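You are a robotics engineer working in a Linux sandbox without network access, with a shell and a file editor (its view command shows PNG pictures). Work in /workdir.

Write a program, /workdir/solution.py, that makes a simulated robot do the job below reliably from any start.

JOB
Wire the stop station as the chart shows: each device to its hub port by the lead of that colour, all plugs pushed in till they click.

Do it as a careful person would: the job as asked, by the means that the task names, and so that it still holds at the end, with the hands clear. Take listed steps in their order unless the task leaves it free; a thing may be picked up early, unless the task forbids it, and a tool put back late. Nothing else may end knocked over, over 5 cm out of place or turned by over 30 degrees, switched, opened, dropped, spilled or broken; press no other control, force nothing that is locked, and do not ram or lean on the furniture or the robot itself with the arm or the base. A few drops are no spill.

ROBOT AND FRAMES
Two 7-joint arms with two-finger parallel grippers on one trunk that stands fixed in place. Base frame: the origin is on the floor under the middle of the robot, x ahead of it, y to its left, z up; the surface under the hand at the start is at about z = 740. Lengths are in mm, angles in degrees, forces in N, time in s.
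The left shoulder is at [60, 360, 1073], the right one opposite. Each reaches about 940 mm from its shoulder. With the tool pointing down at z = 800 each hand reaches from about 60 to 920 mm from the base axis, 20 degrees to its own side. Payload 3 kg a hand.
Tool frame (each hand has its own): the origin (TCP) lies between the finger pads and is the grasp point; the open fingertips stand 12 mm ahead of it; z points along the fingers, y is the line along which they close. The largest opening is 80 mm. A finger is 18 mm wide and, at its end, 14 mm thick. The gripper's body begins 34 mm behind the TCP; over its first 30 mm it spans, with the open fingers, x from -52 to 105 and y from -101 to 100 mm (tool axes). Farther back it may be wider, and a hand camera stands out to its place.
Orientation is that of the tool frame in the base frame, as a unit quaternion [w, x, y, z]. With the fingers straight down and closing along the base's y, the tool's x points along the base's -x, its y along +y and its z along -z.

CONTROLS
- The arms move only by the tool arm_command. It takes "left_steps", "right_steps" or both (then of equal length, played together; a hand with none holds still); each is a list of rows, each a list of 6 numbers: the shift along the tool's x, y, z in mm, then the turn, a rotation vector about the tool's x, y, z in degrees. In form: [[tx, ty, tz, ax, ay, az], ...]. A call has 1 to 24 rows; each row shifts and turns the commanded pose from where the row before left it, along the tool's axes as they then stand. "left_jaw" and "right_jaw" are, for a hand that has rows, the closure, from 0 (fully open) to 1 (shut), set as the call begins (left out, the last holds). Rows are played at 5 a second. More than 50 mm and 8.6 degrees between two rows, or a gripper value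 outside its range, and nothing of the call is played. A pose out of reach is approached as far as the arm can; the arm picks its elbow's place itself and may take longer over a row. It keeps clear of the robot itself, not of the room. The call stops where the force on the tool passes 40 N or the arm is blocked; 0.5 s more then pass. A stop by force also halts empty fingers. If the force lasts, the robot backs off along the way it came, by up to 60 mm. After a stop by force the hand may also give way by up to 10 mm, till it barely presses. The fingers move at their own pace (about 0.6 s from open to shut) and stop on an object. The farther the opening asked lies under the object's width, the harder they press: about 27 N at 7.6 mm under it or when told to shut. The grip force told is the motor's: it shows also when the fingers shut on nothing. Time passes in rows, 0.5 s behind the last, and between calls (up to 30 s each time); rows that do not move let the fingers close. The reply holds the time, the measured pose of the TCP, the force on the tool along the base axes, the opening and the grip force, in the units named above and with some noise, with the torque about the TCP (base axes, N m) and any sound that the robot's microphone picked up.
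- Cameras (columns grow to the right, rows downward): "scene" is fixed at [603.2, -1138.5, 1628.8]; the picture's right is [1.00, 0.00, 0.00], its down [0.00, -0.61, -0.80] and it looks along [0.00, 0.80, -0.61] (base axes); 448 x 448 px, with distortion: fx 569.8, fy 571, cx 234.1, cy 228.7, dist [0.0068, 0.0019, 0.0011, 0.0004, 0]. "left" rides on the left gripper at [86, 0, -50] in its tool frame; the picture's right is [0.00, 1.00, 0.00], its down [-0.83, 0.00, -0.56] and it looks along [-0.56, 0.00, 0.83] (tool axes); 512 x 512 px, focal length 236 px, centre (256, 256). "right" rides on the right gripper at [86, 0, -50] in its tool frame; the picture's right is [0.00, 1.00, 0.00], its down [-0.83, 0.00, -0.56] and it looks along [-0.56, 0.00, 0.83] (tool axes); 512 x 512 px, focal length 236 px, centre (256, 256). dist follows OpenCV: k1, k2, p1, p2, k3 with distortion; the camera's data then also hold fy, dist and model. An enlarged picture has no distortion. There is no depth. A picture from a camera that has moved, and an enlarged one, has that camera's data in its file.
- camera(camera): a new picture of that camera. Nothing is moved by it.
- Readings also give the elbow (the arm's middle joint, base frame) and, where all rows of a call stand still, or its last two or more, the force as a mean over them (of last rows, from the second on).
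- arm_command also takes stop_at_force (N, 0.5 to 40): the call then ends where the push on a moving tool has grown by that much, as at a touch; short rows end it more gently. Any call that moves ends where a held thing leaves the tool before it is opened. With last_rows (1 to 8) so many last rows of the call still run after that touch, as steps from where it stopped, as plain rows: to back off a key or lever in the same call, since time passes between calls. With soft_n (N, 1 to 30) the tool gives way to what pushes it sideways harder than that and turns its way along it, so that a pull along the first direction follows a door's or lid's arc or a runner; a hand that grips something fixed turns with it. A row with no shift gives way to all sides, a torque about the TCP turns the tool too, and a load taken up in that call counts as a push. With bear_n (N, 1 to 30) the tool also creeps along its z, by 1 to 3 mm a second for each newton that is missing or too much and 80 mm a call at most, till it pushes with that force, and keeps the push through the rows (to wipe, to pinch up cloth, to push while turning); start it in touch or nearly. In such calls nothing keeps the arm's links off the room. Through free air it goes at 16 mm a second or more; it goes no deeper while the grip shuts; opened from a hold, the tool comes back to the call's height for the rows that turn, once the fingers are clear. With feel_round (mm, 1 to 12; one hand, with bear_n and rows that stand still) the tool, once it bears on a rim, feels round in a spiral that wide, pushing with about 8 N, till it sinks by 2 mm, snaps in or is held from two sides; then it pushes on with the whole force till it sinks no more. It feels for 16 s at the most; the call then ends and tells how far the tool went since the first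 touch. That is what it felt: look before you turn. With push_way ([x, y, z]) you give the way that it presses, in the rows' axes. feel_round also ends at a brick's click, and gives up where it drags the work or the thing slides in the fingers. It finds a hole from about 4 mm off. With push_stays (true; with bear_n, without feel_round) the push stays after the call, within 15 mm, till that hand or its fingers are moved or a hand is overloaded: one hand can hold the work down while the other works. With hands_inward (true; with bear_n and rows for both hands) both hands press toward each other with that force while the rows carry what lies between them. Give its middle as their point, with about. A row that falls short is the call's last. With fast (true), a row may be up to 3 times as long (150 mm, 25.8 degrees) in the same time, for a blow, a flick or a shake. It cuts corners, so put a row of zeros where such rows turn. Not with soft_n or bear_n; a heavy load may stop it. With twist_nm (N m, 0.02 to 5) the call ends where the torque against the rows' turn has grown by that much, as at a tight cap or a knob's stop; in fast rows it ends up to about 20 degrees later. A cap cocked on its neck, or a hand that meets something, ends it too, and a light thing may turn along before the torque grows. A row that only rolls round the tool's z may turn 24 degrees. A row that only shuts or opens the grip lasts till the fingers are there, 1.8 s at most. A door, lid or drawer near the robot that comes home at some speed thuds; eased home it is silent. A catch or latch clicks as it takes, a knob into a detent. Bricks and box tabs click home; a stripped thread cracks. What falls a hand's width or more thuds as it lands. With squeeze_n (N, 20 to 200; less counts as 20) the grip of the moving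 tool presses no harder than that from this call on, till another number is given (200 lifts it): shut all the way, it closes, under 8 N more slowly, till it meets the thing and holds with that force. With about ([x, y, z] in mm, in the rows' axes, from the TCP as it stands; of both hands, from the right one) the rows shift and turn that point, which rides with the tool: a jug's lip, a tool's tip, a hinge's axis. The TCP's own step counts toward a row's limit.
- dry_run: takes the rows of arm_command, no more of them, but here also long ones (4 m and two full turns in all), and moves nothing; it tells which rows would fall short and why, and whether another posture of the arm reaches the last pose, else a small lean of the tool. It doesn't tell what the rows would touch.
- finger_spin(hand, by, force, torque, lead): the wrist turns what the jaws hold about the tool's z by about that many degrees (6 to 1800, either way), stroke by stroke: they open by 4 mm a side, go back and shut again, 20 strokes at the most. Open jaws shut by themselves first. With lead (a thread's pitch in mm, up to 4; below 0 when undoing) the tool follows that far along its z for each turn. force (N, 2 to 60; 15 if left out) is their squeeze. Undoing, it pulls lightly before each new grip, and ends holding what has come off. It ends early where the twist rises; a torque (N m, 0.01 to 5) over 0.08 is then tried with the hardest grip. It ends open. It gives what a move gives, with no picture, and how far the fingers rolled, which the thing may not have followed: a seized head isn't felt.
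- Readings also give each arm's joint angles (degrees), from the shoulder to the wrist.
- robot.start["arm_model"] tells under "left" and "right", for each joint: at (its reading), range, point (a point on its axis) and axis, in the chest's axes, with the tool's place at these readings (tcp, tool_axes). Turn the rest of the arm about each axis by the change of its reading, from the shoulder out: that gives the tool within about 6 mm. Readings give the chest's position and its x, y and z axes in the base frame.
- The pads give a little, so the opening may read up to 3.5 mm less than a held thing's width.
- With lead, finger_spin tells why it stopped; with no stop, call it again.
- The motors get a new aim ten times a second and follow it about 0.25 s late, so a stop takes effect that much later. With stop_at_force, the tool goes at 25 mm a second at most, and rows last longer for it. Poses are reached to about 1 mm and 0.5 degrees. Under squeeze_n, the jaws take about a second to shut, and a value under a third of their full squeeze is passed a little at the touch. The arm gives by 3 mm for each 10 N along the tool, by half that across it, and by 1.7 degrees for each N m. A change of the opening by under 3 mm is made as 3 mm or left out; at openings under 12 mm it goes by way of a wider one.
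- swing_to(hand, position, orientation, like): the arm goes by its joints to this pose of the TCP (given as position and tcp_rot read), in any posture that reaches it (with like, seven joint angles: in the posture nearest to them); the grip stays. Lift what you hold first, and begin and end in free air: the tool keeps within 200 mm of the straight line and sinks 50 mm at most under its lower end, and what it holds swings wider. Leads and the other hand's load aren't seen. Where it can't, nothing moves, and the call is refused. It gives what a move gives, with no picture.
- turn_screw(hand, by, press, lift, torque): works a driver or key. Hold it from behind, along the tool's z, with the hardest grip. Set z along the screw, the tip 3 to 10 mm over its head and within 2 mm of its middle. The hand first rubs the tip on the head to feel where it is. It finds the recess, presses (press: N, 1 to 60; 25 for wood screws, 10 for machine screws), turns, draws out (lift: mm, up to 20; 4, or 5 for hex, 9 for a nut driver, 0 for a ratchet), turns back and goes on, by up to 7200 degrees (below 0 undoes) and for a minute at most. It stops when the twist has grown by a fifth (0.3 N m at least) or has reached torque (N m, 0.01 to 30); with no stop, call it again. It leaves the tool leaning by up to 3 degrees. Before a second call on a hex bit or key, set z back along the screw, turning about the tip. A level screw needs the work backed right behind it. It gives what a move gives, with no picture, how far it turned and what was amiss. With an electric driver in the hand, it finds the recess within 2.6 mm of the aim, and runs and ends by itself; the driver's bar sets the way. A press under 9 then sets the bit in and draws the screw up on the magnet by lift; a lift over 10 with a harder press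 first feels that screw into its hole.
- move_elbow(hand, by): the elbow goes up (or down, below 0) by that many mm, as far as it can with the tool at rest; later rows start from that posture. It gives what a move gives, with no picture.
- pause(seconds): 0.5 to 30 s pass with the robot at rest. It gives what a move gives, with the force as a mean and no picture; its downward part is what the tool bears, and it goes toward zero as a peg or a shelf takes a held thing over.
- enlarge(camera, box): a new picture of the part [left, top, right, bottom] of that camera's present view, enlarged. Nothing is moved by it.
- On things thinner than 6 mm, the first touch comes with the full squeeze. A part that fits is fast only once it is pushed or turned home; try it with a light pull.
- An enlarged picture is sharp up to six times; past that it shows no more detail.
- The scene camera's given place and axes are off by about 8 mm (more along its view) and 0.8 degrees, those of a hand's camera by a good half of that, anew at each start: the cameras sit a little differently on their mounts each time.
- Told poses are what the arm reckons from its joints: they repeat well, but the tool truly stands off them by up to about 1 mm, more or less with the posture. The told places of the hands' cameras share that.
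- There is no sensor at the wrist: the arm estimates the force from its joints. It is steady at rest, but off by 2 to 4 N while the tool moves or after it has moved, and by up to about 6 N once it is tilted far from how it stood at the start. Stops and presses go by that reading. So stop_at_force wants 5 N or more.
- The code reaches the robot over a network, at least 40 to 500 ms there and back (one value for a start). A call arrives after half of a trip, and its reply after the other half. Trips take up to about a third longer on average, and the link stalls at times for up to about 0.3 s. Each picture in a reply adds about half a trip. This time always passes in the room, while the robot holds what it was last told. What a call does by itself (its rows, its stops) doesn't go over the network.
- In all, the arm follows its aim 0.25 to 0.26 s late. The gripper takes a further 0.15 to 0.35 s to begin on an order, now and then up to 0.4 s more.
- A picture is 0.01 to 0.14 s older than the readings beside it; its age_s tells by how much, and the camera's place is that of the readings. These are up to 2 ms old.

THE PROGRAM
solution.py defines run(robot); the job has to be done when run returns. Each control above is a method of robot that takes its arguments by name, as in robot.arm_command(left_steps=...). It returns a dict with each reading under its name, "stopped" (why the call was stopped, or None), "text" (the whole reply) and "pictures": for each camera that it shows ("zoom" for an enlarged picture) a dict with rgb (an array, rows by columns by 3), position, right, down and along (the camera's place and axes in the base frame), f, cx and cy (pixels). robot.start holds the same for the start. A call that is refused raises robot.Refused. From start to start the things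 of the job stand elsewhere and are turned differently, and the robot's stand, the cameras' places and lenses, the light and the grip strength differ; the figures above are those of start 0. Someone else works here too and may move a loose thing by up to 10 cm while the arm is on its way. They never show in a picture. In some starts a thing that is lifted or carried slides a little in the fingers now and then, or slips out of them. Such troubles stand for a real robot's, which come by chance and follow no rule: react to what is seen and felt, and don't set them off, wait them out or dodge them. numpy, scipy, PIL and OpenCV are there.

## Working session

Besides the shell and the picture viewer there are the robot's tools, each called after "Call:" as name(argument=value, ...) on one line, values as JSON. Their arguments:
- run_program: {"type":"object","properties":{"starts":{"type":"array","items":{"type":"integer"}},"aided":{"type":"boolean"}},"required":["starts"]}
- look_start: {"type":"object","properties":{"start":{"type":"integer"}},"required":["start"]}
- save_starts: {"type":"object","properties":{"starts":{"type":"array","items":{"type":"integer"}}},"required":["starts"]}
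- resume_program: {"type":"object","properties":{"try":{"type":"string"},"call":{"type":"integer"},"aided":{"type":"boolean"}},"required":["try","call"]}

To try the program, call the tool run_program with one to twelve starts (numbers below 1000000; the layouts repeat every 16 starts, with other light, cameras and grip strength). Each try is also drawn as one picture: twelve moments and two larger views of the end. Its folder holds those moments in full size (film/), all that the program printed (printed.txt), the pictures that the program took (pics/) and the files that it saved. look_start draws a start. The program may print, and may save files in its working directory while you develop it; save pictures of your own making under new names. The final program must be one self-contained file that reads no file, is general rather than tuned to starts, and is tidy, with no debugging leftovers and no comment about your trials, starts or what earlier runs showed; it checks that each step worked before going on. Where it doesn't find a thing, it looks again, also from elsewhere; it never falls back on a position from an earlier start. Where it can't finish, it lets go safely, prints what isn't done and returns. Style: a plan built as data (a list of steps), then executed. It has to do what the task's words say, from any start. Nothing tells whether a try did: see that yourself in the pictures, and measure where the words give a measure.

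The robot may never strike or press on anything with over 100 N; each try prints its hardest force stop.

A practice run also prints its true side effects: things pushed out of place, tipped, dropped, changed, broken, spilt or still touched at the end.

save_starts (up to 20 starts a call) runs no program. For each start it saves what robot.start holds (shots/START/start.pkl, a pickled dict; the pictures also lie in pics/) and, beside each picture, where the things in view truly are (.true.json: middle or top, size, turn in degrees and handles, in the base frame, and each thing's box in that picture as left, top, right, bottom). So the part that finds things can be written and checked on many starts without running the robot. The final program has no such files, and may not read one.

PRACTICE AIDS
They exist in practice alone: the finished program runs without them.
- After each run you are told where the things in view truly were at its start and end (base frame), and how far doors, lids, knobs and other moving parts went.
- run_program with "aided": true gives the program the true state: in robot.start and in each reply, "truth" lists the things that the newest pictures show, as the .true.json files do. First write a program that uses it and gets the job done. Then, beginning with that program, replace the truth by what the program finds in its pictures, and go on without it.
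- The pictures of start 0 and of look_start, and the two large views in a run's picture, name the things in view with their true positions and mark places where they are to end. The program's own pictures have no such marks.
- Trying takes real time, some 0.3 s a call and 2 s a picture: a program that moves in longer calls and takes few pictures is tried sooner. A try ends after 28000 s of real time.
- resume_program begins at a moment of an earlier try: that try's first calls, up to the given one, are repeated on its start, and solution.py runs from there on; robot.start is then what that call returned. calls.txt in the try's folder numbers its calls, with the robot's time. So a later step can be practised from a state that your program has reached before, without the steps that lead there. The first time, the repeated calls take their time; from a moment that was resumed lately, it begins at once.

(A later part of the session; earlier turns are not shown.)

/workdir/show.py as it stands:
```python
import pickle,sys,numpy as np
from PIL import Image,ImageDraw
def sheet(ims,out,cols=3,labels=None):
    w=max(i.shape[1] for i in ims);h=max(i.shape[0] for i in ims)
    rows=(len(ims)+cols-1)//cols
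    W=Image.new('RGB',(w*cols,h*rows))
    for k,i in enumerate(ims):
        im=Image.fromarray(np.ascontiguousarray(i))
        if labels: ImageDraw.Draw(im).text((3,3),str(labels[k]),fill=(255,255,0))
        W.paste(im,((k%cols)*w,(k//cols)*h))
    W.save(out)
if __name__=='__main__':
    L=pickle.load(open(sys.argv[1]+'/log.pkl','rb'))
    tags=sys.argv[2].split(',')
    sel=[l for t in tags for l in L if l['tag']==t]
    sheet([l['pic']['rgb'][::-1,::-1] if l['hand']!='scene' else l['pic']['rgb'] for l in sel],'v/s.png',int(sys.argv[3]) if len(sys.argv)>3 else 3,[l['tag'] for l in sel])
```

```bash
cd /workdir && cat src/p4_station.py
```

```text
# ---------------------------------------------------------------- poses and room

@dataclass
class Pose:
    place: np.ndarray
    axes: np.ndarray

    def moved(self, *shift):
        return Pose(self.place + np.array(shift, float), self.axes)

    def at_height(self, z):
        return Pose(at_height(self.place[:2], z), self.axes)

    def balls(self):
        return self.place + HAND_BALLS[:, :3] @ self.axes.T


def hand_pose(place, yaw=0.0, pitch=0.0, roll=0.0):
    """Fingers down and camera behind, then turned, rolled and leant back."""
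    turn = Rotation.from_euler("ZXY", [yaw, roll, -pitch], degrees=True).as_matrix()
    return Pose(np.array(place, float), turn * [-1, 1, -1])


def plug_pose(xy, z, yaw=0.0, roll=0.0):
    """The pose of a hand whose plug has its middle there."""
    offset = Rotation.from_euler("ZX", [yaw, roll], degrees=True).apply(PLUG_IN_HAND)
    return hand_pose(at_height(xy, z) - offset, yaw, PITCH, roll)


def gap_between(one, other):
    distances = np.linalg.norm(one.balls()[:, None] - other.balls(), axis=-1)
    return (distances - HAND_BALLS[:, 3] - HAND_BALLS[:, 3:]).min()


def finger_room(obstacles, place, yaw, opening):
    """How far the fingers, set down there, stay from all obstacles."""
    feet = [[ahead, aside] for ahead in (-4, 4) for aside in np.linspace(-1, 1, 5) * (opening / 2 + 8)]
    return obstacles.query(place + turned(np.array(feet), yaw))[0].min() - 6


@dataclass
class Wire:
    """A row of the chart, with the numbers of its sockets along the rail."""
    colour: str
    device: int
    port: int


@dataclass
class Station:
    sockets: np.ndarray
    edge: float                                     # x of the table's front edge
    wired: list = field(default_factory=list)

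    @property
    def face(self):
        return self.sockets[:, 0].mean()

    @property
    def middle(self):
        return self.sockets[[0, -1], 1].mean()

    def beside(self, y, margin):
        return (y < self.sockets[0, 1] + margin) & (y > self.sockets[-1, 1] - margin)

    def hides(self, camera, cells):
        share = (self.face - camera[0]) / np.maximum(cells[..., 0] - camera[0], 1e-6)
        hit = camera + share[..., None] * (cells - camera)
        return (share < 1) & (hit[..., 2] > TABLE + 18) & self.beside(hit[..., 1], 70)

    def depth_under(self, points, wires=None, margin=25.0):
        """How deep points lie under the bows of plugged leads; below 0 in front of them."""
        points = np.atleast_2d(points)
        depth = np.full(len(points), -1000.0)
        for wire in self.wired if wires is None else wires:
            ends = self.sockets[[wire.device, wire.port], 1]
            half = np.ptp(ends) / 2
            aside = np.maximum(np.abs(points[:, 1] - ends.mean()) - margin, 0) / half
            bow = 70 + (np.sqrt(max((CORD_LENGTH / 2) ** 2 - half ** 2, 900)) - 25) * (1 - aside ** 1.5)
            depth = np.maximum(depth, np.where(aside < 1, points[:, 0] - self.face + bow, -1000))
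        return depth

    def room_for(self, pose):
        """How far a low hand's body stays from the rail and the plugs in it."""
        balls = pose.balls()
        room = np.where(self.beside(balls[:, 1], 100), self.face - balls[:, 0] - HAND_BALLS[:, 3], 1000)
        low = balls[balls[:, 2] - HAND_BALLS[:, 3] < TABLE + SOCKET_HEIGHT + 12]
        return min([room.min(), *(-self.depth_under(low, margin=35.0) + 70)])


# ---------------------------------------------------------------- choosing a way

@dataclass
class Taking:
    """Which hand takes its plug first, and where it holds it for the other."""
    cost: float
    first: str
    plugs: dict
    aside: Pose


@dataclass
class Drag:
    """The pose at which a hand pinches a cord, and those through which it draws it."""
    cost: float
    hand: str
    path: list


class Planner:
    """Finds how one loose lead can be brought into both hands."""

    def __init__(self, arms, station, lead, own, clutter, other_plugs=()):
        self.arms, self.station, self.lead = arms, station, lead
        self.own, self.others = point_tree(own), point_tree(clutter)
        self.other_plugs = point_tree([plug.place for plug in other_plugs])

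    def crowding(self, points):
        """The length along each row of points, in cm, that comes close to another lead."""
        return (self.others.query(points, distance_upper_bound=10)[0] < 10).sum(-1) * CORD_STEP / 10

    def grips(self, hand, plug, partner=None, margin=0.0):
        """Poses in which the hand can take a plug, the straightest first."""
        if plug.place[0] < self.station.edge + 12 + 2 * margin or self.station.depth_under(plug.place)[0] > -margin:
            return
        for yaw in plug.yaw + np.array([0, 7, -7, 14, -14]):
            pose = plug_pose(plug.place, TABLE + PLUG_RADIUS, yaw)
            feet = pose.place[:2], yaw, PLUG_OPENING
            if (abs(yaw) < 70 - margin and self.arms.spare_reach(hand, pose) > 3 + margin
                    and finger_room(self.others, *feet) > margin / 2
                    and (partner is None or finger_room(point_tree(partner.points()), *feet) > PLUG_RADIUS)
                    and self.other_plugs.query(plug.place - CAMERA_FOOT * heading(yaw))[0] > 40
                    and self.station.room_for(pose) > 8 + margin / 2):
                yield pose

    def aside_pose(self, first, other_grip, other_plug):
        """Where the first hand holds its plug so that the other has room, if anywhere."""
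        side, yaw = SIDE[first], np.clip(other_plug.yaw, -35, 35)
        for back, out in ((70, 175), (110, 165), (30, 190), (150, 155), (70, 215)):
            place = other_plug.place + turned(np.array([-back, side * out]), yaw)
            pose = plug_pose(place, TABLE + 40, yaw, -side * ASIDE_ROLL)
            if (self.arms.spare_reach(first, pose) > 10 and self.station.room_for(pose) > 10
                    and self.station.depth_under(place)[0] < 20 and place[0] > self.station.edge - 40
                    and gap_between(pose, other_grip) > 28):
                return pose
        return None

    def taking(self, plugs, margin=0.0):
        """The best way to take these two plugs where they lie, if there is one."""
        grips = {}
        for hand in HANDS:
            grips[hand] = next(self.grips(hand, plugs[hand], plugs[OTHER[hand]], margin), None)
            if grips[hand] is None:
                return None
        options = []
        for first in HANDS:
            second = plugs[OTHER[first]]
            aside = self.aside_pose(first, grips[OTHER[first]], second)
            if aside is not None:
                bend = second.place - 185 * heading(second.yaw)
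                swept = np.linspace(bend, np.linspace(plugs[first].place, aside.place[:2], 4)[1:], 36, axis=1)
                rolled = second.place + 20 * SIDE[OTHER[first]] * heading(second.yaw + 90)
                tight = max(0, 12 - finger_room(self.others, rolled, second.yaw, PLUG_OPENING))
                far = max(0, 40 - self.arms.spare_reach(OTHER[first], grips[OTHER[first]]))
                near_edge = max(0, self.station.edge + 70 - second.place[0])
                cost = 0.4 * self.crowding(swept).sum() + 0.15 * tight + 0.03 * far + 0.03 * near_edge
                options.append(Taking(cost, first, plugs, aside))
        return min(options, key=lambda option: option.cost, default=None)

    def cord_grips(self, plug):
        """Spots where a plug's cord can be pinched, as (length from the plug, place, yaw, room)."""
        own = self.lead.points()
        for index in range(6, len(plug.cord) - 2):
            place, yaw = plug.cord[index], bearing(plug.cord[index - 2] - plug.cord[index + 2])
            offset = own - place
            apart = own[(np.abs(offset @ heading(yaw + 90)) > 9) & (np.linalg.norm(offset, axis=1) > 19)]
            room = min(finger_room(self.others, place, yaw, CORD_OPENING),
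                       finger_room(point_tree(apart), place, yaw, CORD_OPENING) + 3)
            if (room > 3 and place[0] > self.station.edge + 8 and self.station.depth_under(place)[0] < 5
                    and self.station.room_for(hand_pose(at_height(place, CORD_GRIP), yaw)) > 10):
                yield index * CORD_STEP, place, yaw, room

    def dragging(self, cost, places, yaws):
        """A drag through these places by the nearer hand, if that reaches them."""
        hand = "left" if places[0][1] + places[-1][1] > 0 else "right"
        easiest = np.mean(yaws) + 35 * SIDE[hand]
        path = [hand_pose(at_height(place, CORD_GRIP), yaw + wrap(easiest, 180) - easiest)
                for place, yaw in zip(places, yaws)]
        if all(self.arms.spare_reach(hand, pose) > 5 and self.station.room_for(pose) > 10 for pose in path):
            return Drag(cost, hand, path)
        return None

    def parting(self):
        """A drag that draws one plug away from the other."""
        middle, _ = self.lead.frame()
        options = []
        for plug in self.lead.plugs:
            outward = heading(plug.yaw + 90) * np.sign((plug.place - middle) @ heading(plug.yaw + 90))
            crowded = self.crowding(plug.points() + 45 * outward)
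            options += [self.dragging(3 + 0.02 * length + crowded, [place, place + 40 * outward], [yaw, yaw])
                        for length, place, yaw, _ in self.cord_grips(plug) if length < 130]
        return min(filter(None, options), key=lambda option: option.cost, default=None)

    def towing(self, margin):
        """The best drag by the cord's middle that leaves both plugs fit to be taken."""
        grips = [(0.025 * abs(length - CORD_LENGTH / 2) + 0.3 * max(0, 10 - room), *place, yaw)
                 for plug in self.lead.plugs for length, place, yaw, room in self.cord_grips(plug)]
        if not grips:
            return None
        grip_cost, *place, grip_yaw = min(grips)
        middle, yaw = self.lead.frame()
        hitches, turns = trailer_tracks(np.array(place), middle)
        points = self.lead.points()[::2] - place
        costs = 3 + grip_cost + 0.008 * np.linalg.norm(np.diff(hitches, axis=1), axis=2).sum(1)
        costs += 0.015 * np.abs(wrap(yaw + turns[:, -1])) + 0.015 * np.abs(turns[:, -1])
        costs += 0.02 * np.maximum(0, self.station.edge - hitches[:, -1, 0])
        for stage, weight in ((3, 0.6), (6, 0.6), (9, 0.6), (-1, 2.5)):
            costs += weight * self.crowding(np.array([hitch + turned(points, turn) for hitch, turn
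                                                      in zip(hitches[:, stage], turns[:, stage])]))
        best = None
        for index in np.argsort(costs):
            if best and costs[index] > best.cost:
                break
            turn = turns[index, -1]
            goal = hitches[index, -1] + turned(middle - place, turn)
            taking = self.taking({hand: Plug(goal + 26 * SIDE[hand] * heading(yaw + turn + 90), wrap(yaw + turn))
                                  for hand in HANDS}, margin)
            drag = taking and self.dragging(costs[index] + taking.cost + 0.3 * (20 - margin),
                                            hitches[index], grip_yaw + turns[index])
            if drag and (best is None or drag.cost < best.cost):
                best = drag
        return best

    def ways(self):
        """What can be done with the lead as it lies."""
        plugs = self.lead.plugs
        taking = self.taking(self.lead.by_hand()) if len(plugs) == 2 else None
        if not plugs or taking and taking.cost < 3:
            return [taking]
        if len(plugs) == 2 and point_tree(plugs[0].points()).query(plugs[1].points())[0].min() < 38:
            return [taking, self.parting() or self.towing(20.0)]
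        return [taking, self.towing(20.0) or self.towing(8.0)]


def trailer_tracks(hitch, axle):
    """Ways to pull a hitch, and how a trailer turns along each of them."""
    tracks = []
    for way, length, back in product(range(0, 360, 15), range(0, 361, 45), (0, 50, 100)):
        if length or (back and not way):
            corner = hitch + length * heading(way)
            along = np.linspace(0, length + back, 13)
            tracks.append(corner - np.outer(np.maximum(length - along, 0), heading(way))
                          - np.outer(np.maximum(along - length, 0), [1, 0]))
    tracks, bar = np.array(tracks), np.linalg.norm(axle - hitch)
    yaws, axles, pulled = [], axle, np.ones(len(tracks), bool)
    for hitches in tracks.swapaxes(0, 1):
        pulled &= np.linalg.norm(axles - hitches, axis=1) > bar - 2
        yaws.append(bearing(axles - hitches))
        axles = hitches + bar * heading(yaws[-1]).T
    yaws = np.unwrap(yaws, period=360, axis=0).T
    return tracks[pulled], (yaws - yaws[:, :1])[pulled]
```

```bash
cd /workdir && cat src/p5_arms.py src/dev.py
```

```text
# ---------------------------------------------------------------- the arms

class Arms:
    """Moves the hands to poses in the base frame and takes their pictures."""

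    def __init__(self, robot):
        self.robot, self.state = robot, robot.start
        self.mounts = {hand: np.zeros(6) for hand in HANDS}
        self.shoulders = {hand: np.add(robot.start["chest position"], robot.start["arm_model"][hand]["point"][1])
                          for hand in HANDS}

    def pose(self, hand):
        w, x, y, z = self.state[hand + "_tcp_rot"]
        return Pose(np.array(self.state[hand + "_position"], float), Rotation.from_quat([x, y, z, w]).as_matrix())

    def width(self, hand):
        return self.state[hand + "_width"]

    def holds_plug(self, hand):
        return abs(self.width(hand) - 2 * PLUG_RADIUS) < 3.5

    def spare_reach(self, hand, pose):
        return REACH - np.linalg.norm(pose.place - WRIST * pose.axes[:, 2] - self.shoulders[hand])

    def look(self, hand, box=None):
        reply = self.robot.camera(camera=hand) if box is None else self.robot.enlarge(camera=hand, box=box)
        return View(next(iter(reply["pictures"].values())), hand, self.mounts[hand])

    def command(self, rows, openings=None, **options):
        options.update({hand + "_steps": np.asarray(steps, float).tolist() for hand, steps in rows.items()})
        options.update({hand + "_jaw": 1 - opening / WIDE_OPEN for hand, opening in (openings or {}).items()})
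        try:
            self.state = self.robot.arm_command(**options)
        except self.robot.Refused as refusal:
            raise Trouble(f"a move was refused: {refusal}") from refusal
        return self.state

    def set_opening(self, hand, opening):
        self.command({hand: np.zeros((1, 6))}, {hand: opening})

    def rows_along(self, paths, pace):
        """Rows that ease the hands together through their lists of poses."""
        paths = {hand: [self.pose(hand)] + path for hand, path in paths.items()}
        places = {hand: np.array([pose.place for pose in path]) for hand, path in paths.items()}
        turns = {hand: Rotation.from_matrix([pose.axes for pose in path]) for hand, path in paths.items()}
        lengths = np.max([np.linalg.norm(np.diff(p, axis=0), axis=1) / pace for p in places.values()]
                         + [np.degrees((t[:-1].inv() * t[1:]).magnitude()) / 8.5 for t in turns.values()], axis=0)
        knots = np.concatenate([[0], np.cumsum(lengths + 1e-6)])
        even = np.linspace(0, 1, int(np.ceil(1.3 * knots[-1])) + 1)
        done = np.minimum(knots[-1] * (even + np.sin(np.pi / 2 * even) ** 2) / 2, knots[-1])
        rows = {}
        for hand in paths:
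            turn = Slerp(knots, turns[hand])(done)
            shifts = np.diff([np.interp(done, knots, column) for column in places[hand].T]).T
            rows[hand] = np.hstack([turn[:-1].inv().apply(shifts), (turn[:-1].inv() * turn[1:]).as_rotvec(degrees=True)])
        return rows

    def move(self, goals, openings=None, pace=49.0, **options):
        """Takes each hand to a pose or through a list of poses, by at most `pace` mm a row."""
        paths = {hand: goal if isinstance(goal, list) else [goal] for hand, goal in goals.items()}
        rows = self.rows_along(paths, pace)
        for first in range(0, len(next(iter(rows.values()))), 24):
            stopped = self.command({h: rows[h][first:first + 24] for h in rows}, openings, **options)["stopped"]
            if stopped:
                raise Trouble(stopped)
        for hand, path in paths.items():
            if np.linalg.norm(self.pose(hand).place - path[-1].place) > 8:
                raise Trouble(f"the {hand} hand did not arrive")

    def rise(self, height):
        """Brings hands that are lower straight up to a height."""
        poses = {hand: self.pose(hand) for hand in HANDS}
        goals = {hand: pose.moved(0, 0, height - pose.place[2]) for hand, pose in poses.items()
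                 if pose.place[2] < height - 10}
        if goals:
            self.move(goals)

    def lower(self, hand, pose):
        """Brings the hand down to a pose, the last stretch gently."""
        self.move({hand: pose.moved(0, 0, 17)}, pace=20.0)
        self.move({hand: pose}, pace=3.0, stop_at_force=15)

    def let_go(self, hand):
        """Opens the fingers a little and draws them back along their length."""
        self.set_opening(hand, PLUG_OPENING - 3)
        pose = self.pose(hand)
        self.move({hand: pose.moved(*(-70 * pose.axes[:, 2]))}, pace=30.0)


# ---- development wrapper (not part of the final program)
import pickle as _pk, time as _time, traceback as _tb
_LOG = []
_OUT = open("trace.txt", "w")
np.set_printoptions(precision=1, suppress=True, linewidth=200)


def _say(*a):
    print(*a, file=_OUT, flush=True)


def _fmt(x):
    if isinstance(x, Plug):
        return "plug(%.0f,%.0f,%.0f deg,%.2f)" % (*x.place, x.yaw, x.score)
    if isinstance(x, Taking):
        return "take %s %.1f L%s R%s aside%s" % (x.first, x.cost, _fmt(x.plugs["left"]), _fmt(x.plugs["right"]), x.aside.place.round())
    if isinstance(x, Drag):
        return "drag %s %.1f %s -> %s" % (x.hand, x.cost, x.path[0].place[:2].round(), [x.path[len(x.path) // 2].place[:2].round().tolist(), x.path[-1].place[:2].round().tolist()])
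    if isinstance(x, list) and x and isinstance(x[0], tuple) and isinstance(x[0][1], Wire):
        return "\n" + "\n".join("      %.1f %s %s" % (o[0], o[1].colour, _fmt(o[2])) for o in sorted(x, key=lambda o: o[0])[:4])
    if isinstance(x, dict) and x and isinstance(next(iter(x.values())), Planner):
        return "\n" + "\n".join("      %s %s buried %d" % (c, [_fmt(p) + str(len(p.cord)) for p in pl.lead.plugs], pl.lead.buried) for c, pl in x.items())
    return str(x)


def NOTE(*a):
    _say("  #", *[_fmt(x) for x in a])
    if a and isinstance(a[0], str) and a[0]:
        _Spy.step = a[0]


class _Spy:
    step = ""

    def __init__(s, r):
        s._r, s.start, s.Refused, s.n, s.state = r, r.start, r.Refused, 0, r.start
        s.truth = None

    def __getattr__(s, name):
        def call(**k):
            s.n += 1
            rep = getattr(s._r, name)(**k)
            if name in ("camera", "enlarge"):
                _LOG.append(dict(tag="%d %s" % (s.n, s.step), n=s.n, hand=k["camera"], pic=next(iter(rep["pictures"].values())), truth=rep.get("truth"),
                                 state={a: b for a, b in s.state.items() if a not in ("pictures", "arm_model")}, box=k.get("box")))
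                _say(s.n, name, k["camera"])
            elif "left_position" in rep:
                s.state = rep
                for h in HANDS:
                    if h + "_steps" in k or k.get("hand") == h:
                        held = ""
                        if rep.get("truth") and 5 < rep[h + "_width"] < 20:
                            w, x, y, z = rep[h + "_tcp_rot"]; R = (Rotation.from_quat([x, y, z, w]).as_matrix() * [-1, 1, -1]) @ Rotation.from_euler("y", PITCH, degrees=True).as_matrix()
                            for t in rep["truth"]:
                                d = np.array(t["centre"]) - rep[h + "_position"]
                                if "plug" in t["name"] and np.linalg.norm(d) < 25:
                                    held += " held %s tilt %s" % (d @ R, t.get("tilt"))
                        _say(s.n, "t", rep["t"], h[0], rep[h + "_position"], "F", rep[h + "_wrist_force"], "w", rep[h + "_width"], held, (rep["stopped"] or "")[:150], rep.get("heard", ""))
                if "out of reach" in rep["text"] or "would" in rep["text"]:
                    _say("SHORT", [l for l in rep["text"].split("\n") if "reach" in l or "would" in l], rep["left_joint angles"], rep["right_joint angles"])
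            return rep
        return call


_run = run


def run(robot):
    spy = _Spy(robot)
    try:
        _run(spy)
    except Exception:
        _say(_tb.format_exc())
        raise
    finally:
        _pk.dump(_LOG, open("log.pkl", "wb"))
```

```bash
cd /workdir && cat src/p6_job.py; cat sm.py sh.py
```

```text
# ---------------------------------------------------------------- the job

class Job:
    """The steps of the plan, and what they have found out so far."""

    def __init__(self, robot):
        self.arms = Arms(robot)
        self.station = None
        self.wires = []
        self.setbacks = Counter()           # by a lead's colour and the kind of way that was tried
        self.wire = self.way = None         # the lead in work, and what is being done with it
        self.way_back = {}                  # for a hand with a plug, the poses that lay it down again
        self.seats = {}                     # for a hand, the pose in which its plug clicked in

    def open_wires(self):
        return [wire for wire in self.wires if wire not in self.station.wired]

    def look_with_both(self, x, y, apart, z, yaw=0, pitch=0, roll=0):
        self.arms.rise(TABLE + 150)
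        self.arms.move({hand: hand_pose([x, y + side * apart, z], side * yaw, pitch, side * roll)
                        for hand, side in SIDE.items()}, dict.fromkeys(HANDS, WIDE_OPEN))
        return [self.arms.look(hand) for hand in HANDS]

    def overview(self, face, middle):
        return self.look_with_both(face - 240, middle + 20, 220, TABLE + 300)

    def survey(self):
        """Finds the sockets, the table's edge and the cameras' true mounts."""
        views = self.look_with_both(540, 0, 220, TABLE + 270)
        labels = find_rail(views)
        face, middle = labels[:, 0].mean(), labels[[0, -1], 1].mean()
        for back, apart, height, *angles in SURVEY_POSES:
            views += self.look_with_both(face - back, middle, apart, TABLE + height, *angles)
        self.arms.mounts, labels = calibrate(views, labels)
        edge = find_edge(self.overview(face, middle), face)
        self.station = Station(labels - np.outer(LABEL_RISE, [0, 0, 1]), edge)
        NOTE(self.station.face, self.station.sockets[4], edge)

    def read_chart(self):
        self.look_with_both(self.station.face - 140, 0, 150, TABLE + 340, 0, 48)
        self.wires = [Wire("yellow", 0, 3), Wire("green", 1, 5), Wire("red", 7, 2), Wire("blue", 8, 4), Wire("white", 9, 6)]

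    def planners(self, maps, colours):
        """A planner for each of these leads, from the map that shows it best."""
        leads = {colour: max((m.lead(colour) for m in maps), key=Lead.clearness) for colour in colours}
        covered = {colour: np.concatenate([m.covered(colour) for m in maps]) for colour in COLOURS}
        covered.update({colour: np.concatenate([covered[colour], lead.points()]) for colour, lead in leads.items()})
        return {colour: Planner(self.arms, self.station, lead, covered[colour],
                                np.concatenate([covered[c] for c in COLOURS if c != colour]),
                                [plug for c in leads if c != colour for plug in leads[c].plugs])
                for colour, lead in leads.items()}

    def scan(self):
        station = self.station
        maps = [TableMap(view, station, [station.edge - 90, view.place[1] - 480],
                         [station.face + 60, view.place[1] + 480], 1.5)
                for view in self.overview(station.face, station.middle)]
        return self.planners(maps, [wire.colour for wire in self.open_wires()])

    def close_look(self, hand, place):
        return TableMap(self.arms.look(hand), self.station, place - 140, place + 140, 1.0)

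    def lay_out(self):
        """Chooses the handiest lead and draws it to where both hands can take its plugs."""
        for _ in range(6):
            planners = self.scan()
            options = []
            for wire in self.open_wires():
                planner = planners[wire.colour]
                covers = sum((self.station.depth_under(other.lead.points(), [wire]) > 0).sum()
                             for other in planners.values() if other is not planner)
                extra = 5 * min(planner.lead.buried, 4) + 0.02 * covers - 6 * (wire is self.wire)
                options += [(way.cost + extra + 5 * self.setbacks[wire.colour, type(way)], wire, way)
                            for way in planner.ways() if way]
            NOTE(options, planners)
            if not options:
                break
            _, self.wire, self.way = min(options, key=lambda option: option[0])
            if isinstance(self.way, Taking):
                return
            self.draw(self.way, planners[self.wire.colour])
        raise Trouble("no lead lies where it can be taken")

    def waiting_pose(self, hand, other_ys):
        y = max([SIDE[hand] * y + 420 for y in other_ys] + [240])
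        return hand_pose([self.station.face - 260, SIDE[hand] * y, TABLE + 260])

    def draw(self, drag, planner):
        """Pinches the cord and draws it along the table."""
        arms, hand, grip = self.arms, drag.hand, drag.path[0]
        waiting = self.waiting_pose(OTHER[hand], [pose.place[1] for pose in drag.path])
        arms.move({hand: grip.moved(0, 0, 85), OTHER[hand]: waiting}, {hand: CORD_OPENING})
        seen = self.close_look(hand, grip.place[:2]).covered(self.wire.colour)
        near = seen[np.linalg.norm(seen - grip.place[:2], axis=1) < 10]
        if len(near) < 25 or np.percentile(planner.own.query(seen)[0], 85) > 9:
            raise Trouble(f"the {self.wire.colour} lead has moved")
        shift = at_height(near.mean(0) - grip.place[:2], 0)
        arms.lower(hand, grip.moved(*shift))
        arms.set_opening(hand, SHUT)
        if not 1 < arms.width(hand) < 7:
            raise Trouble(f"the {self.wire.colour} cord was missed")
        arms.move({hand: [pose.moved(*shift) for pose in drag.path[1:]]}, pace=12.0)
        arms.let_go(hand)

    def find_plug(self, hand, plug):
        """Looks at a plug from close by; gives it as it lies now, and the poses to take it."""
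        arms, colour = self.arms, self.wire.colour
        hover = plug_pose(plug.place - 15 * heading(plug.yaw), TABLE + 85, np.clip(plug.yaw, -60, 60))
        if self.way_back:
            self.make_room(OTHER[hand], hover)
        arms.move({hand: hover}, {hand: PLUG_OPENING})
        planner = self.planners([self.close_look(hand, plug.place)], [colour])[colour]
        held = arms.pose(OTHER[hand]).place[:2]
        seen = sorted((p for p in planner.lead.plugs if np.linalg.norm(p.place - held) > 70),
                      key=lambda p: np.linalg.norm(p.place - plug.place))
        NOTE(plug, *seen)
        if not seen:
            raise Trouble(f"the {colour} plug is not seen")
        return seen[0], list(planner.grips(hand, *seen, margin=-3.0))

    def make_room(self, hand, other_pose):
        """Moves the hand that holds a plug out of the way of a pose; tells whether it had to."""
        pose = start = self.arms.pose(hand)
        while gap_between(pose, other_pose) < 6:
            pose = pose.moved(*(12 * SIDE[hand] * start.axes[:2, 1]), 2)
        if pose is not start:
            self.arms.move({hand: pose}, pace=15.0)
        return pose is not start

    def pick(self, hand, grip):
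        self.arms.lower(hand, grip)
        self.arms.set_opening(hand, SHUT)
        if not self.arms.holds_plug(hand):
            raise Trouble(f"the {self.wire.colour} plug was missed")
        self.way_back[hand] = [grip]

    def take_first_plug(self):
        """Takes one plug and holds it aside."""
        arms, hand = self.arms, self.way.first
        plug = self.way.plugs[hand]
        arms.move({hand: plug_pose(plug.place, TABLE + 130, plug.yaw),
                   OTHER[hand]: self.waiting_pose(OTHER[hand], [plug.place[1]])}, {hand: PLUG_OPENING})
        seen, grips = self.find_plug(hand, plug)
        if np.linalg.norm(seen.place - plug.place) > 15 or not grips:
            raise Trouble(f"the {self.wire.colour} lead has moved")
        self.pick(hand, grips[0])
        arms.move({hand: [grips[0].moved(0, 0, 12), self.way.aside]}, pace=14.0)
        self.way_back[hand] = [self.way.aside, grips[0].moved(0, 0, 20), grips[0]]

    def take_second_plug(self):
        """Takes the other plug, wherever the cord has left it."""
        first = self.way.first
        hand, plug = OTHER[first], self.way.plugs[OTHER[first]]
        for _ in range(5):
            seen, grips = self.find_plug(hand, plug)
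            moved, plug = np.linalg.norm(seen.place - plug.place), seen
            if not grips:
                break
            clear = [grip for grip in grips if gap_between(grip, self.arms.pose(first)) >= 6]
            if not clear:
                self.make_room(first, grips[0])
            elif moved < 12:
                self.pick(hand, clear[0])
                return
        raise Trouble(f"the second {self.wire.colour} plug does not lie free")

    def socket_of(self, hand):
        return self.station.sockets[(min if hand == "left" else max)(self.wire.device, self.wire.port)]

    def door_pose(self, hand, back=0.0, out=0.0, up=0.0):
        """The hand with its plug's nose just before its socket."""
        x, y, z = self.socket_of(hand)
        return plug_pose([x - PLUG_HALF - 6 - back, y + SIDE[hand] * out], z + up, 0, -SIDE[hand] * ROLL)

    def hub_hand(self):
        return "left" if self.wire.port < self.wire.device else "right"

    def check_held(self):
        if not all(self.arms.holds_plug(hand) for hand in self.way_back if hand not in self.seats):
            raise Trouble(f"a {self.wire.colour} plug has slipped out")

    def carry_to_rail(self):
        arms, hand = self.arms, self.hub_hand()
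        span = self.socket_of("left")[1] - self.socket_of("right")[1]
        goals = {hand: self.door_pose(hand, 10, 0, 50),
                 OTHER[hand]: self.door_pose(OTHER[hand], 20, max(0, 235 - span), 40)}
        arms.move({h: [arms.pose(h).at_height(TABLE + 100), goals[h]] for h in HANDS}, pace=25.0)
        self.check_held()

    def plug_in(self, hand):
        """Feels the plug into its socket and pushes till it clicks."""
        arms, door = self.arms, self.door_pose(hand)
        for attempt in range(3):
            arms.move({hand: door}, pace=20.0)
            self.check_held()
            NOTE(arms.look(hand) and "")
            reply = arms.command({hand: np.zeros((4, 6))}, bear_n=22, feel_round=5 + 3 * attempt,
                                 push_way=door.axes[0].tolist())
            NOTE(arms.pose(hand).place - door.place)
            if "snap" in reply.get("heard", ""):
                self.seats[hand] = arms.pose(hand)
                arms.let_go(hand)
                return
            arms.move({hand: arms.pose(hand).moved(-20, 0, 0)}, pace=10.0)
        raise Trouble(f"the {self.wire.colour} plug does not click in")

    def plug_into_hub(self):
        self.plug_in(self.hub_hand())

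    def plug_into_device(self):
        hub_hand = self.hub_hand()
        hand = OTHER[hub_hand]
        self.arms.move({hub_hand: self.waiting_pose(hub_hand, [self.socket_of(hand)[1]])})
        self.arms.move({hand: self.door_pose(hand, 5, 0, 30)}, pace=30.0)
        self.plug_in(hand)
        self.station.wired.append(self.wire)
        self.wire, self.way, self.way_back, self.seats = None, None, {}, {}

    def unplug(self, hand):
        """Takes a plug that is in its socket and pulls it out."""
        arms, seat = self.arms, self.seats.pop(hand)
        other = OTHER[hand]
        arms.move({hand: seat.moved(*(-70 * seat.axes[:, 2])), other: self.door_pose(other, 20, 35, 60)},
                  {hand: PLUG_OPENING - 3}, pace=30.0)
        arms.move({hand: seat}, pace=8.0, stop_at_force=15)
        arms.set_opening(hand, SHUT)
        arms.move({hand: seat.moved(-30, 0, 0)}, pace=4.0)

    def recover(self):
        """Lays the lead in work back where it was taken, and frees the hands."""
        arms = self.arms
        if self.way:
            self.setbacks[self.wire.colour, type(self.way)] += 1
        for hand in list(self.seats):
            self.unplug(hand)
        way_back, self.way_back, self.way = self.way_back, {}, None
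        holding = [hand for hand in way_back if arms.holds_plug(hand)]
        for hand in HANDS:
            if hand not in holding:
                arms.let_go(hand)
                ys = [pose.place[1] for h in holding for pose in way_back[h] + [arms.pose(h)]]
                arms.move({hand: [arms.pose(hand).moved(0, 0, 40), self.waiting_pose(hand, ys)]})
        if len(way_back) == 2 and holding:
            arms.move({h: [arms.pose(h).at_height(TABLE + 100), way_back[h][0].at_height(TABLE + 100),
                           way_back[h][0].moved(0, 0, 17)] for h in holding}, pace=20.0)
        for hand in reversed(holding):
            arms.move({hand: way_back[hand][:-1] + [way_back[hand][-1].moved(0, 0, 17)]}, pace=14.0)
            arms.lower(hand, way_back[hand][-1])
            arms.let_go(hand)
            arms.move({hand: self.waiting_pose(hand, [way_back[h][-1].place[1] for h in holding if h != hand])})

    def inspect(self):
        self.look_with_both(self.station.face - 170, self.station.middle, 150, TABLE + 200, 0, 15)


WIRING = [Job.lay_out, Job.take_first_plug, Job.take_second_plug, Job.carry_to_rail,
          Job.plug_into_hub, Job.plug_into_device]
PLAN = [[Job.survey], [Job.read_chart], *len(COLOURS) * [WIRING], [Job.inspect]]


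def run(robot):
    job = Job(robot)
    for stage in PLAN:
        for attempt in range(4):
            try:
                for step in stage:
                    NOTE(step.__name__)
                    step(job)
                break
            except Trouble as trouble:
                NOTE("TROUBLE", step.__name__, trouble, job.arms.look("left") and job.arms.look("right") and "")
                try:
                    job.recover()
                except Trouble as trouble:
                    NOTE("TROUBLE recover", trouble)
        else:
            print("GAVE UP", len(job.station.wired))
            return
    print("DONE")
import sys,glob,re
for d in sorted(glob.glob('runs/%s_start*'%sys.argv[1]),key=lambda d:int(d.split('start')[1])):
    if len(sys.argv)>2 and d.split('start')[1] not in sys.argv[2:]: continue
    L=open(d+'/trace.txt').read().split('\n'); out=[]; n='0'; F=0
    for i,l in enumerate(L):
        m=re.match(r'(\d+) ',l)
        if m: n=m.group(1)
        if l.startswith('  # ') and l.strip()=='#' and i+1<len(L):
            w=L[i+1].split()
            if len(w)>3 and w[2] in('take','drag'): out.append('%s:%s-%s%s(%s)'%(n,w[1],w[2][0].upper(),w[3][0],w[0]))
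            elif i+1<len(L) and not L[i+1].strip(): out.append(n+':NOOPT')
        if 'TROUBLE' in l: out.append('\n    !%s %s\n   '%(n,l[12:130]))
        if l.startswith('SHORT'): out.append('[short %s]'%n)
        if 'limit at 40' in l: out.append('[40N %s]'%n)
        if 'left the tool' in l: out.append('[left %s]'%n)
        for h in ('snap','pop','thud'):
            if m and h in l[-25:]: out.append({'snap':'*'}.get(h,'[%s %s]'%(h,n)))
        if 'Traceback' in l: out.append('CRASH '+L[-3]+L[-2])
    print(d.split('_')[1],'(%d)'%(int(d.split('start')[1])%16),open(d+'/printed.txt').read().strip()[-200:].replace('\n',' | '),'\n   ',' '.join(out))
import pickle,sys,numpy as np
from show import sheet
ims=[];labs=[]
cols=4
for a in sys.argv[1:]:
    if a.startswith('c='): cols=int(a[2:]); continue
    run,ns=a.split(':')
    L=pickle.load(open('runs/%s_start%s/log.pkl'%tuple(run.split('.')),'rb'))
    for n in ns.split(','):
        sel=[l for l in L if str(l['n'])==n] if n.isdigit() else ([L[int(n)]] if n[0]=='-' else [l for l in L if n in l['tag']])
        for l in sel:
            ims.append(l['pic']['rgb'][::-1,::-1] if l['hand']!='scene' else l['pic']['rgb']); labs.append(run+' '+l['tag']+' '+l['hand'])
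sheet(ims,'v/s.png',cols,labs)
```

```bash
cd /workdir && python3 sm.py 018; sed -n 1,400p runs/018_start2/trace.txt | cut -c1-220 | sed -n 20,130p
```

```text
start0 (0) GAVE UP 4 
    26:blue-Tl(0.8) * * 55:green-Tr(1.8) 
    !70 carry_to_rail stopped in row 4 (left hand): the arm was blocked (arm near the other arm); the commanded pose is now th
    
    !71 recover stopped in row 2 (left hand): the arm was blocked (arm near the other arm); the commanded pose is now the meas
    
    !74 lay_out stopped in row 1 (left hand): the arm was blocked (arm near the other arm); the commanded pose is now the meas
    83:green-Tl(0.8) 
    !90 take_first_plug stopped in row 6 (left hand): the force on the tool changed by as much as was asked; the commanded pos
    99:green-Dl(-0.6) 111:green-Tr(5.8) * * 140:red-Dr(6.7) 153:red-Tl(-5.0) * * 182:yellow-Dr(13.9) 194:yellow-Tl(-5.1) * * 
    !228 lay_out no lead lies where it can be taken 
    
    !239 lay_out no lead lies where it can be taken 
    
    !250 lay_out no lead lies where it can be taken 
    
    !261 lay_out no lead lies where it can be taken 
   
start1 (1) GAVE UP 2 
    26:blue-Tl(0.2) * * 57:yellow-Tl(1.2) * * 87:red-Dr(3.9) 99:red-Dr(-2.4) 111:red-Dr(-2.5) 123:red-Dr(-2.5) 135:red-Tl(-6.0) [short 150] 
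    !152 carry_to_rail the left hand did not arrive 
    168:red-Tl(-1.0) [short 183] 
    !185 carry_to_rail the left hand did not arrive 
    [short 186] 
    !186 recover the left hand did not arrive
    [short 187] 
    !189 lay_out the left hand did not arrive 
    [short 191] 
    !191 recover the left hand did not arrive
    [short 192] 
    !194 lay_out the left hand did not arrive 
    [short 196] 
    !196 recover the left hand did not arrive
   
start2 (2) GAVE UP 0 
    26:white-Dl(7.1) 38:white-Tr(-3.6) 
    !67 plug_into_hub the white plug does not click in 
    
    !78 recover stopped in row 8 (right hand): the force on the tool changed by as much as was asked; the commanded pose now l
    [thud 80] [thud 80] 82:white-Tr(1.5) 
    !87 take_first_plug the white lead has moved 
    [short 90] 
    !90 recover the left hand did not arrive
    94:white-Dl(1.5) 
    !98 lay_out the white lead has moved 
    107:green-Dl(4.4) 119:green-Dl(1.4) 132:green-Tr(-5.6) * 
    !168 plug_into_device the green plug does not click in 
    [pop 172] 
    !182 recover stopped in row 8 (right hand): the force on the tool changed by as much as was asked; the commanded pose now l
   
start4 (4) GAVE UP 2 
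    26:blue-Tl(0.2) * * 55:red-Tr(1.6) * * 87:white-Tr(3.1) 
    !98 take_second_plug the white plug is not seen 
    110:white-Tr(-0.3) 
    !122 take_second_plug the white plug is not seen 
    135:white-Tr(4.7) 
    !147 take_second_plug the white plug is not seen 
    160:yellow-Dr(5.1) 172:yellow-Tl(-5.3) 
    !177 take_first_plug the yellow lead has moved 
   
start6 (6) GAVE UP 4 
    26:blue-Tr(0.1) 
    !41 take_second_plug stopped in row 8 (left hand): the force on the tool changed by as much as was asked; the commanded po
    53:blue-Dr(-2.3) 65:blue-Tr(-0.9) 
    !78 take_second_plug stopped in row 6 (left hand): the force on the tool changed by as much as was asked; the commanded po
    90:white-Tl(1.1) * * 120:green-Dl(6.7) 133:green-Tr(-5.4) * * 164:yellow-Dr(7.0) 176:yellow-Tl(-6.0) * * 206:red-Dr(6.0) 218:red-Tl(-4.4) * * 249:blue-Dr(34.2) 262:blue-Tr(4.3) [short 269] 
    !271 take_first_plug the right hand did not arrive 
    283:blue-Tr(9.3) [short 290] 
    !292 take_first_plug the right hand did not arrive 
    304:blue-Tr(14.5) [short 311] 
    !313 take_first_plug the right hand did not arrive 
    325:blue-Tr(19.5) [short 332] 
    !334 take_first_plug the right hand did not arrive 
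   
start11 (11) DONE 
    26:blue-Tr(0.6) * * 57:white-Tr(1.1) * * 89:yellow-Dl(6.1) 101:yellow-Tl(-6.0) * * 132:green-Dl(7.0) 145:green-Tr(-5.4) * * 176:red-Dr(18.3) 188:red-Tl(-6.0) 
    !202 take_second_plug stopped in row 5 (left hand): the arm was blocked (arm near the other arm); the commanded pose is now
    214:red-Tl(-1.0) * *
14 t 12.4 l [638.1, 270.6, 865.7] F [-1.3, 0.9, 0.3] w 79.9   
14 t 12.4 r [638.5, -69.6, 866.0] F [-1.9, 1.4, -2.0] w 79.9   
15 camera left
16 camera right
17 t 14.7 l [638.1, 270.6, 888.8] F [-1.7, 0.6, -0.7] w 79.9   
17 t 14.7 r [638.0, -69.1, 888.2] F [-2.4, -0.1, -2.7] w 79.9   
18 t 16.7 l [506.9, 338.5, 1040.3] F [-0.8, 1.1, -0.9] w 79.9   
18 t 16.7 r [508.5, -100.3, 1040.8] F [-1.0, -0.6, -1.6] w 79.9   
19 camera left
20 camera right
  # 744.4312886578431 [744.5 134.  785.7] 400.0
  # read_chart
21 t 19.2 l [605.6, 150.9, 1079.1] F [-4.6, -0.1, -1.7] w 79.9   
21 t 19.2 r [604.1, -150.5, 1080.5] F [-1.1, -1.4, -3.1] w 79.9   
22 camera left
23 camera right
  # lay_out
24 t 21.8 l [504.9, 336.2, 1039.4] F [0.7, 0.3, 0.8] w 79.9   
24 t 21.8 r [504.5, -103.2, 1039.4] F [0.1, 0.4, 0.1] w 79.9   
25 camera left
26 camera right
  # 
      7.1 white drag left 4.6 [538. 281.] -> [[472.0, 263.0], [407.0, 246.0]]
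      12.7 green drag left 12.0 [411. 509.] -> [[381.0, 398.0], [314.0, 335.0]]
      21.1 yellow drag left 14.4 [436.  34.] -> [[436.0, 217.0], [386.0, 349.0]]
      27.5 red drag right 6.2 [548. -71.] -> [[482.0, -137.0], [402.0, -167.0]] 
      yellow ['plug(639,13,-14 deg,0.96)44', 'plug(620,-42,-17 deg,0.94)44'] buried 1
      green ['plug(582,424,-11 deg,0.97)44', 'plug(592,475,-12 deg,0.97)44'] buried 0
      red ['plug(693,-159,-35 deg,0.96)44', 'plug(723,-116,-33 deg,0.89)44'] buried 13
      blue ['plug(623,127,30 deg,0.97)42', 'plug(653,82,34 deg,0.94)36'] buried 13
      white ['plug(696,402,32 deg,0.94)44', 'plug(723,357,32 deg,0.90)44'] buried 0
27 t 28.8 l [538.7, 281.5, 838.4] F [-0.5, 0.6, 0.8] w 19.7   
27 t 28.8 r [484.9, -240.1, 1001.3] F [0.5, 2.0, -0.8] w 79.9   
28 camera left
29 t 30.6 l [536.1, 280.4, 770.2] F [-1.1, 0.7, 0.4] w 19.7   
30 t 32.8 l [536.5, 279.8, 753.5] F [-0.8, 0.9, 1.2] w 19.7   
31 t 34.0 l [536.4, 279.8, 753.5] F [-0.5, 0.9, 1.3] w 3.1   
32 t 37.7 l [405.6, 245.8, 753.9] F [1.4, 0.4, 0.7] w 3.1   
33 t 38.9 l [405.5, 245.9, 753.9] F [1.0, 0.4, 0.8] w 26.0   
34 t 40.3 l [404.9, 245.7, 823.6] F [-1.7, -0.3, -1.3] w 26.0   
35 t 41.3 l [404.9, 246.4, 889.6] F [-1.7, 0.7, -0.5] w 26.0   
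36 t 44.5 l [505.2, 336.5, 1039.5] F [-1.2, 0.2, -1.8] w 79.9   
36 t 44.5 r [504.5, -102.8, 1040.4] F [-2.5, -1.3, -0.4] w 79.9   
37 camera left
38 camera right
  # 
      -3.6 white take right 0.0 Lplug(577,344,23 deg,0.96) Rplug(597,286,24 deg,0.92) aside[575. 150. 787.]
      13.3 green drag left 12.9 [411. 509.] -> [[381.0, 398.0], [314.0, 335.0]]
      15.6 yellow drag right 15.1 [438.  32.] -> [[397.0, -120.0], [356.0, -272.0]]
      27.6 red drag right 6.3 [551. -74.] -> [[486.0, -139.0], [406.0, -170.0]] 
      yellow ['plug(639,13,-14 deg,0.96)44', 'plug(619,-41,-18 deg,0.96)44'] buried 0
      green ['plug(582,424,-11 deg,0.97)44', 'plug(592,474,-12 deg,0.97)44'] buried 0
      red ['plug(692,-158,-35 deg,0.95)44', 'plug(723,-115,-33 deg,0.89)44'] buried 21
      blue ['plug(623,127,30 deg,0.96)42', 'plug(653,82,35 deg,0.95)44'] buried 17
      white ['plug(577,344,23 deg,0.96)44', 'plug(597,286,24 deg,0.92)44'] buried 0
  # take_first_plug
39 t 51.1 l [484.4, 706.0, 1002.5] F [-1.1, 0.5, 0.7] w 79.9   
39 t 51.1 r [588.9, 283.9, 879.9] F [0.5, -0.1, -1.9] w 29.3   
40 t 52.1 r [577.5, 277.3, 832.5] F [-1.0, -2.2, -1.4] w 29.3   
41 camera right
  # plug(597,286,24 deg,0.92) plug(598,287,24 deg,0.92) plug(577,345,22 deg,0.90)
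42 t 54.3 r [591.5, 283.8, 773.0] F [0.0, -3.0, -0.5] w 29.3   
43 t 56.5 r [591.6, 283.6, 755.0] F [-1.9, -2.1, -1.3] w 29.3   
44 t 57.8 r [592.5, 284.0, 755.2] F [-1.8, -0.9, -2.1] w 13.9  held [ 6.2  0.4 -8.2] tilt 90  
45 t 61.2 r [574.1, 149.7, 788.1] F [1.3, -0.7, -1.6] w 13.9  held [ 7.   1.  -8.1] tilt 90  
  # take_second_plug
46 t 64.1 l [556.7, 335.1, 832.7] F [-0.9, 0.1, 0.1] w 29.1   
47 camera left
  # plug(577,344,23 deg,0.96) plug(609,336,38 deg,0.86)
48 t 65.7 l [591.9, 323.0, 833.3] F [-1.5, 3.1, 0.5] w 29.1   
49 camera left
  # plug(609,336,38 deg,0.86) plug(609,338,38 deg,0.90)
50 t 67.7 l [603.5, 332.6, 772.3] F [-1.8, -0.1, 0.5] w 29.1   
51 t 69.9 l [603.8, 334.2, 755.3] F [-1.9, -1.2, -0.2] w 29.1   
52 t 71.1 l [603.8, 333.5, 755.6] F [-2.4, -0.7, 1.4] w 13.9  held [ 5.5  0.2 -8.6] tilt 90  
  # carry_to_rail
53 t 76.3 l [692.5, 56.5, 843.8] F [-2.1, -0.2, -1.3] w 13.4  held [  4.6   1.2 -12.8] tilt 108  
53 t 76.3 r [680.8, -182.3, 833.6] F [0.3, -0.4, -2.4] w 13.9  held [ 7.2  0.7 -7.9] tilt 90  
  # plug_into_hub
54 t 77.7 l [701.6, 54.7, 793.3] F [-3.0, 0.1, 0.1] w 13.4  held [  4.3   1.2 -13.4] tilt 108  
55 camera left
  # 
56 t 95.9 l [718.1, 54.6, 796.9] F [-10.6, 2.5, 3.0] w 13.4  held [  1.9   1.6 -14.8] tilt 96  
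  # [16.7 -0.9  3.4]
57 t 97.1 l [700.4, 53.1, 795.5] F [-1.1, -1.1, -1.6] w 13.4  held [  2.5   1.  -14.5] tilt 96  
58 t 97.9 l [701.6, 54.8, 794.4] F [-2.5, -1.2, 0.3] w 13.4  held [  2.4   1.3 -14.5] tilt 96  
59 camera left
  # 
60 t 116.2 l [716.0, 61.8, 792.1] F [-12.4, -3.9, -1.9] w 13.4  held [ -0.9   1.1 -15.2] tilt 91  
  # [14.6  6.3 -1.4]
61 t 117.4 l [699.7, 63.6, 792.9] F [-1.3, -0.7, -0.8] w 13.4  held [ -0.7   0.2 -15.1] tilt 91  
62 t 118.2 l [701.5, 54.7, 794.2] F [-3.4, -1.0, -0.3] w 13.4  held [ -0.5   0.6 -15.4] tilt 91  
63 camera left
  # 
64 t 136.6 l [719.5, 60.2, 790.3] F [-10.9, -3.9, -0.6] w 13.4  held [ -4.4   0.8 -15.5] tilt 90  
  # [18.1  4.7 -3.2]
65 t 137.8 l [702.8, 62.0, 791.5] F [-2.5, 0.2, -0.6] w 13.4  held [ -3.8   1.  -15.6] tilt 90  
66 camera left
67 camera right
  # TROUBLE plug_into_hub the white plug does not click in 
68 t 143.5 l [607.3, 322.5, 840.0] F [-2.3, -0.1, 1.2] w 13.4  held [ -3.6   0.8 -15. ] tilt 90  
68 t 143.5 r [579.6, 137.3, 839.3] F [1.8, -3.1, -3.8] w 13.9  held [ 6.2  0.7 -8.1] tilt 90  
69 t 145.7 l [603.3, 332.6, 772.6] F [-0.8, 0.0, 1.3] w 13.4  held [ -3.7   0.7 -15.6] tilt 91  
69 t 145.7 r [576.1, 149.9, 804.1] F [0.5, 0.1, -0.6] w 13.9  held [ 6.9  0.8 -8. ] tilt 90  
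70 t 146.5 l [604.2, 333.8, 772.8] F [-1.3, -0.6, 0.7] w 13.4  held [ -3.6   0.5 -14.8] tilt 90  
71 t 147.3 l [603.3, 333.4, 771.8] F [-1.8, -0.7, 0.9] w 13.4  held [ -3.5   1.  -15.8] tilt 91  
72 t 149.6 l [604.2, 333.2, 762.4] F [-4.1, 0.5, 14.4] w 13.4  held [ -3.9   0.3 -15.4] tilt 90  
73 t 151.2 l [604.0, 332.9, 762.5] F [-2.1, -0.4, 0.1] w 26.5   
74 t 152.7 l [580.8, 316.3, 819.0] F [-1.2, -0.5, -1.5] w 26.5   
75 t 155.7 l [484.5, 703.7, 999.9] F [-0.9, -0.5, 1.8] w 26.5   
76 t 159.3 r [591.0, 284.0, 772.3] F [-0.3, -0.8, -0.9] w 13.9  held [ 6.7  0.3 -8.3] tilt 90  
```

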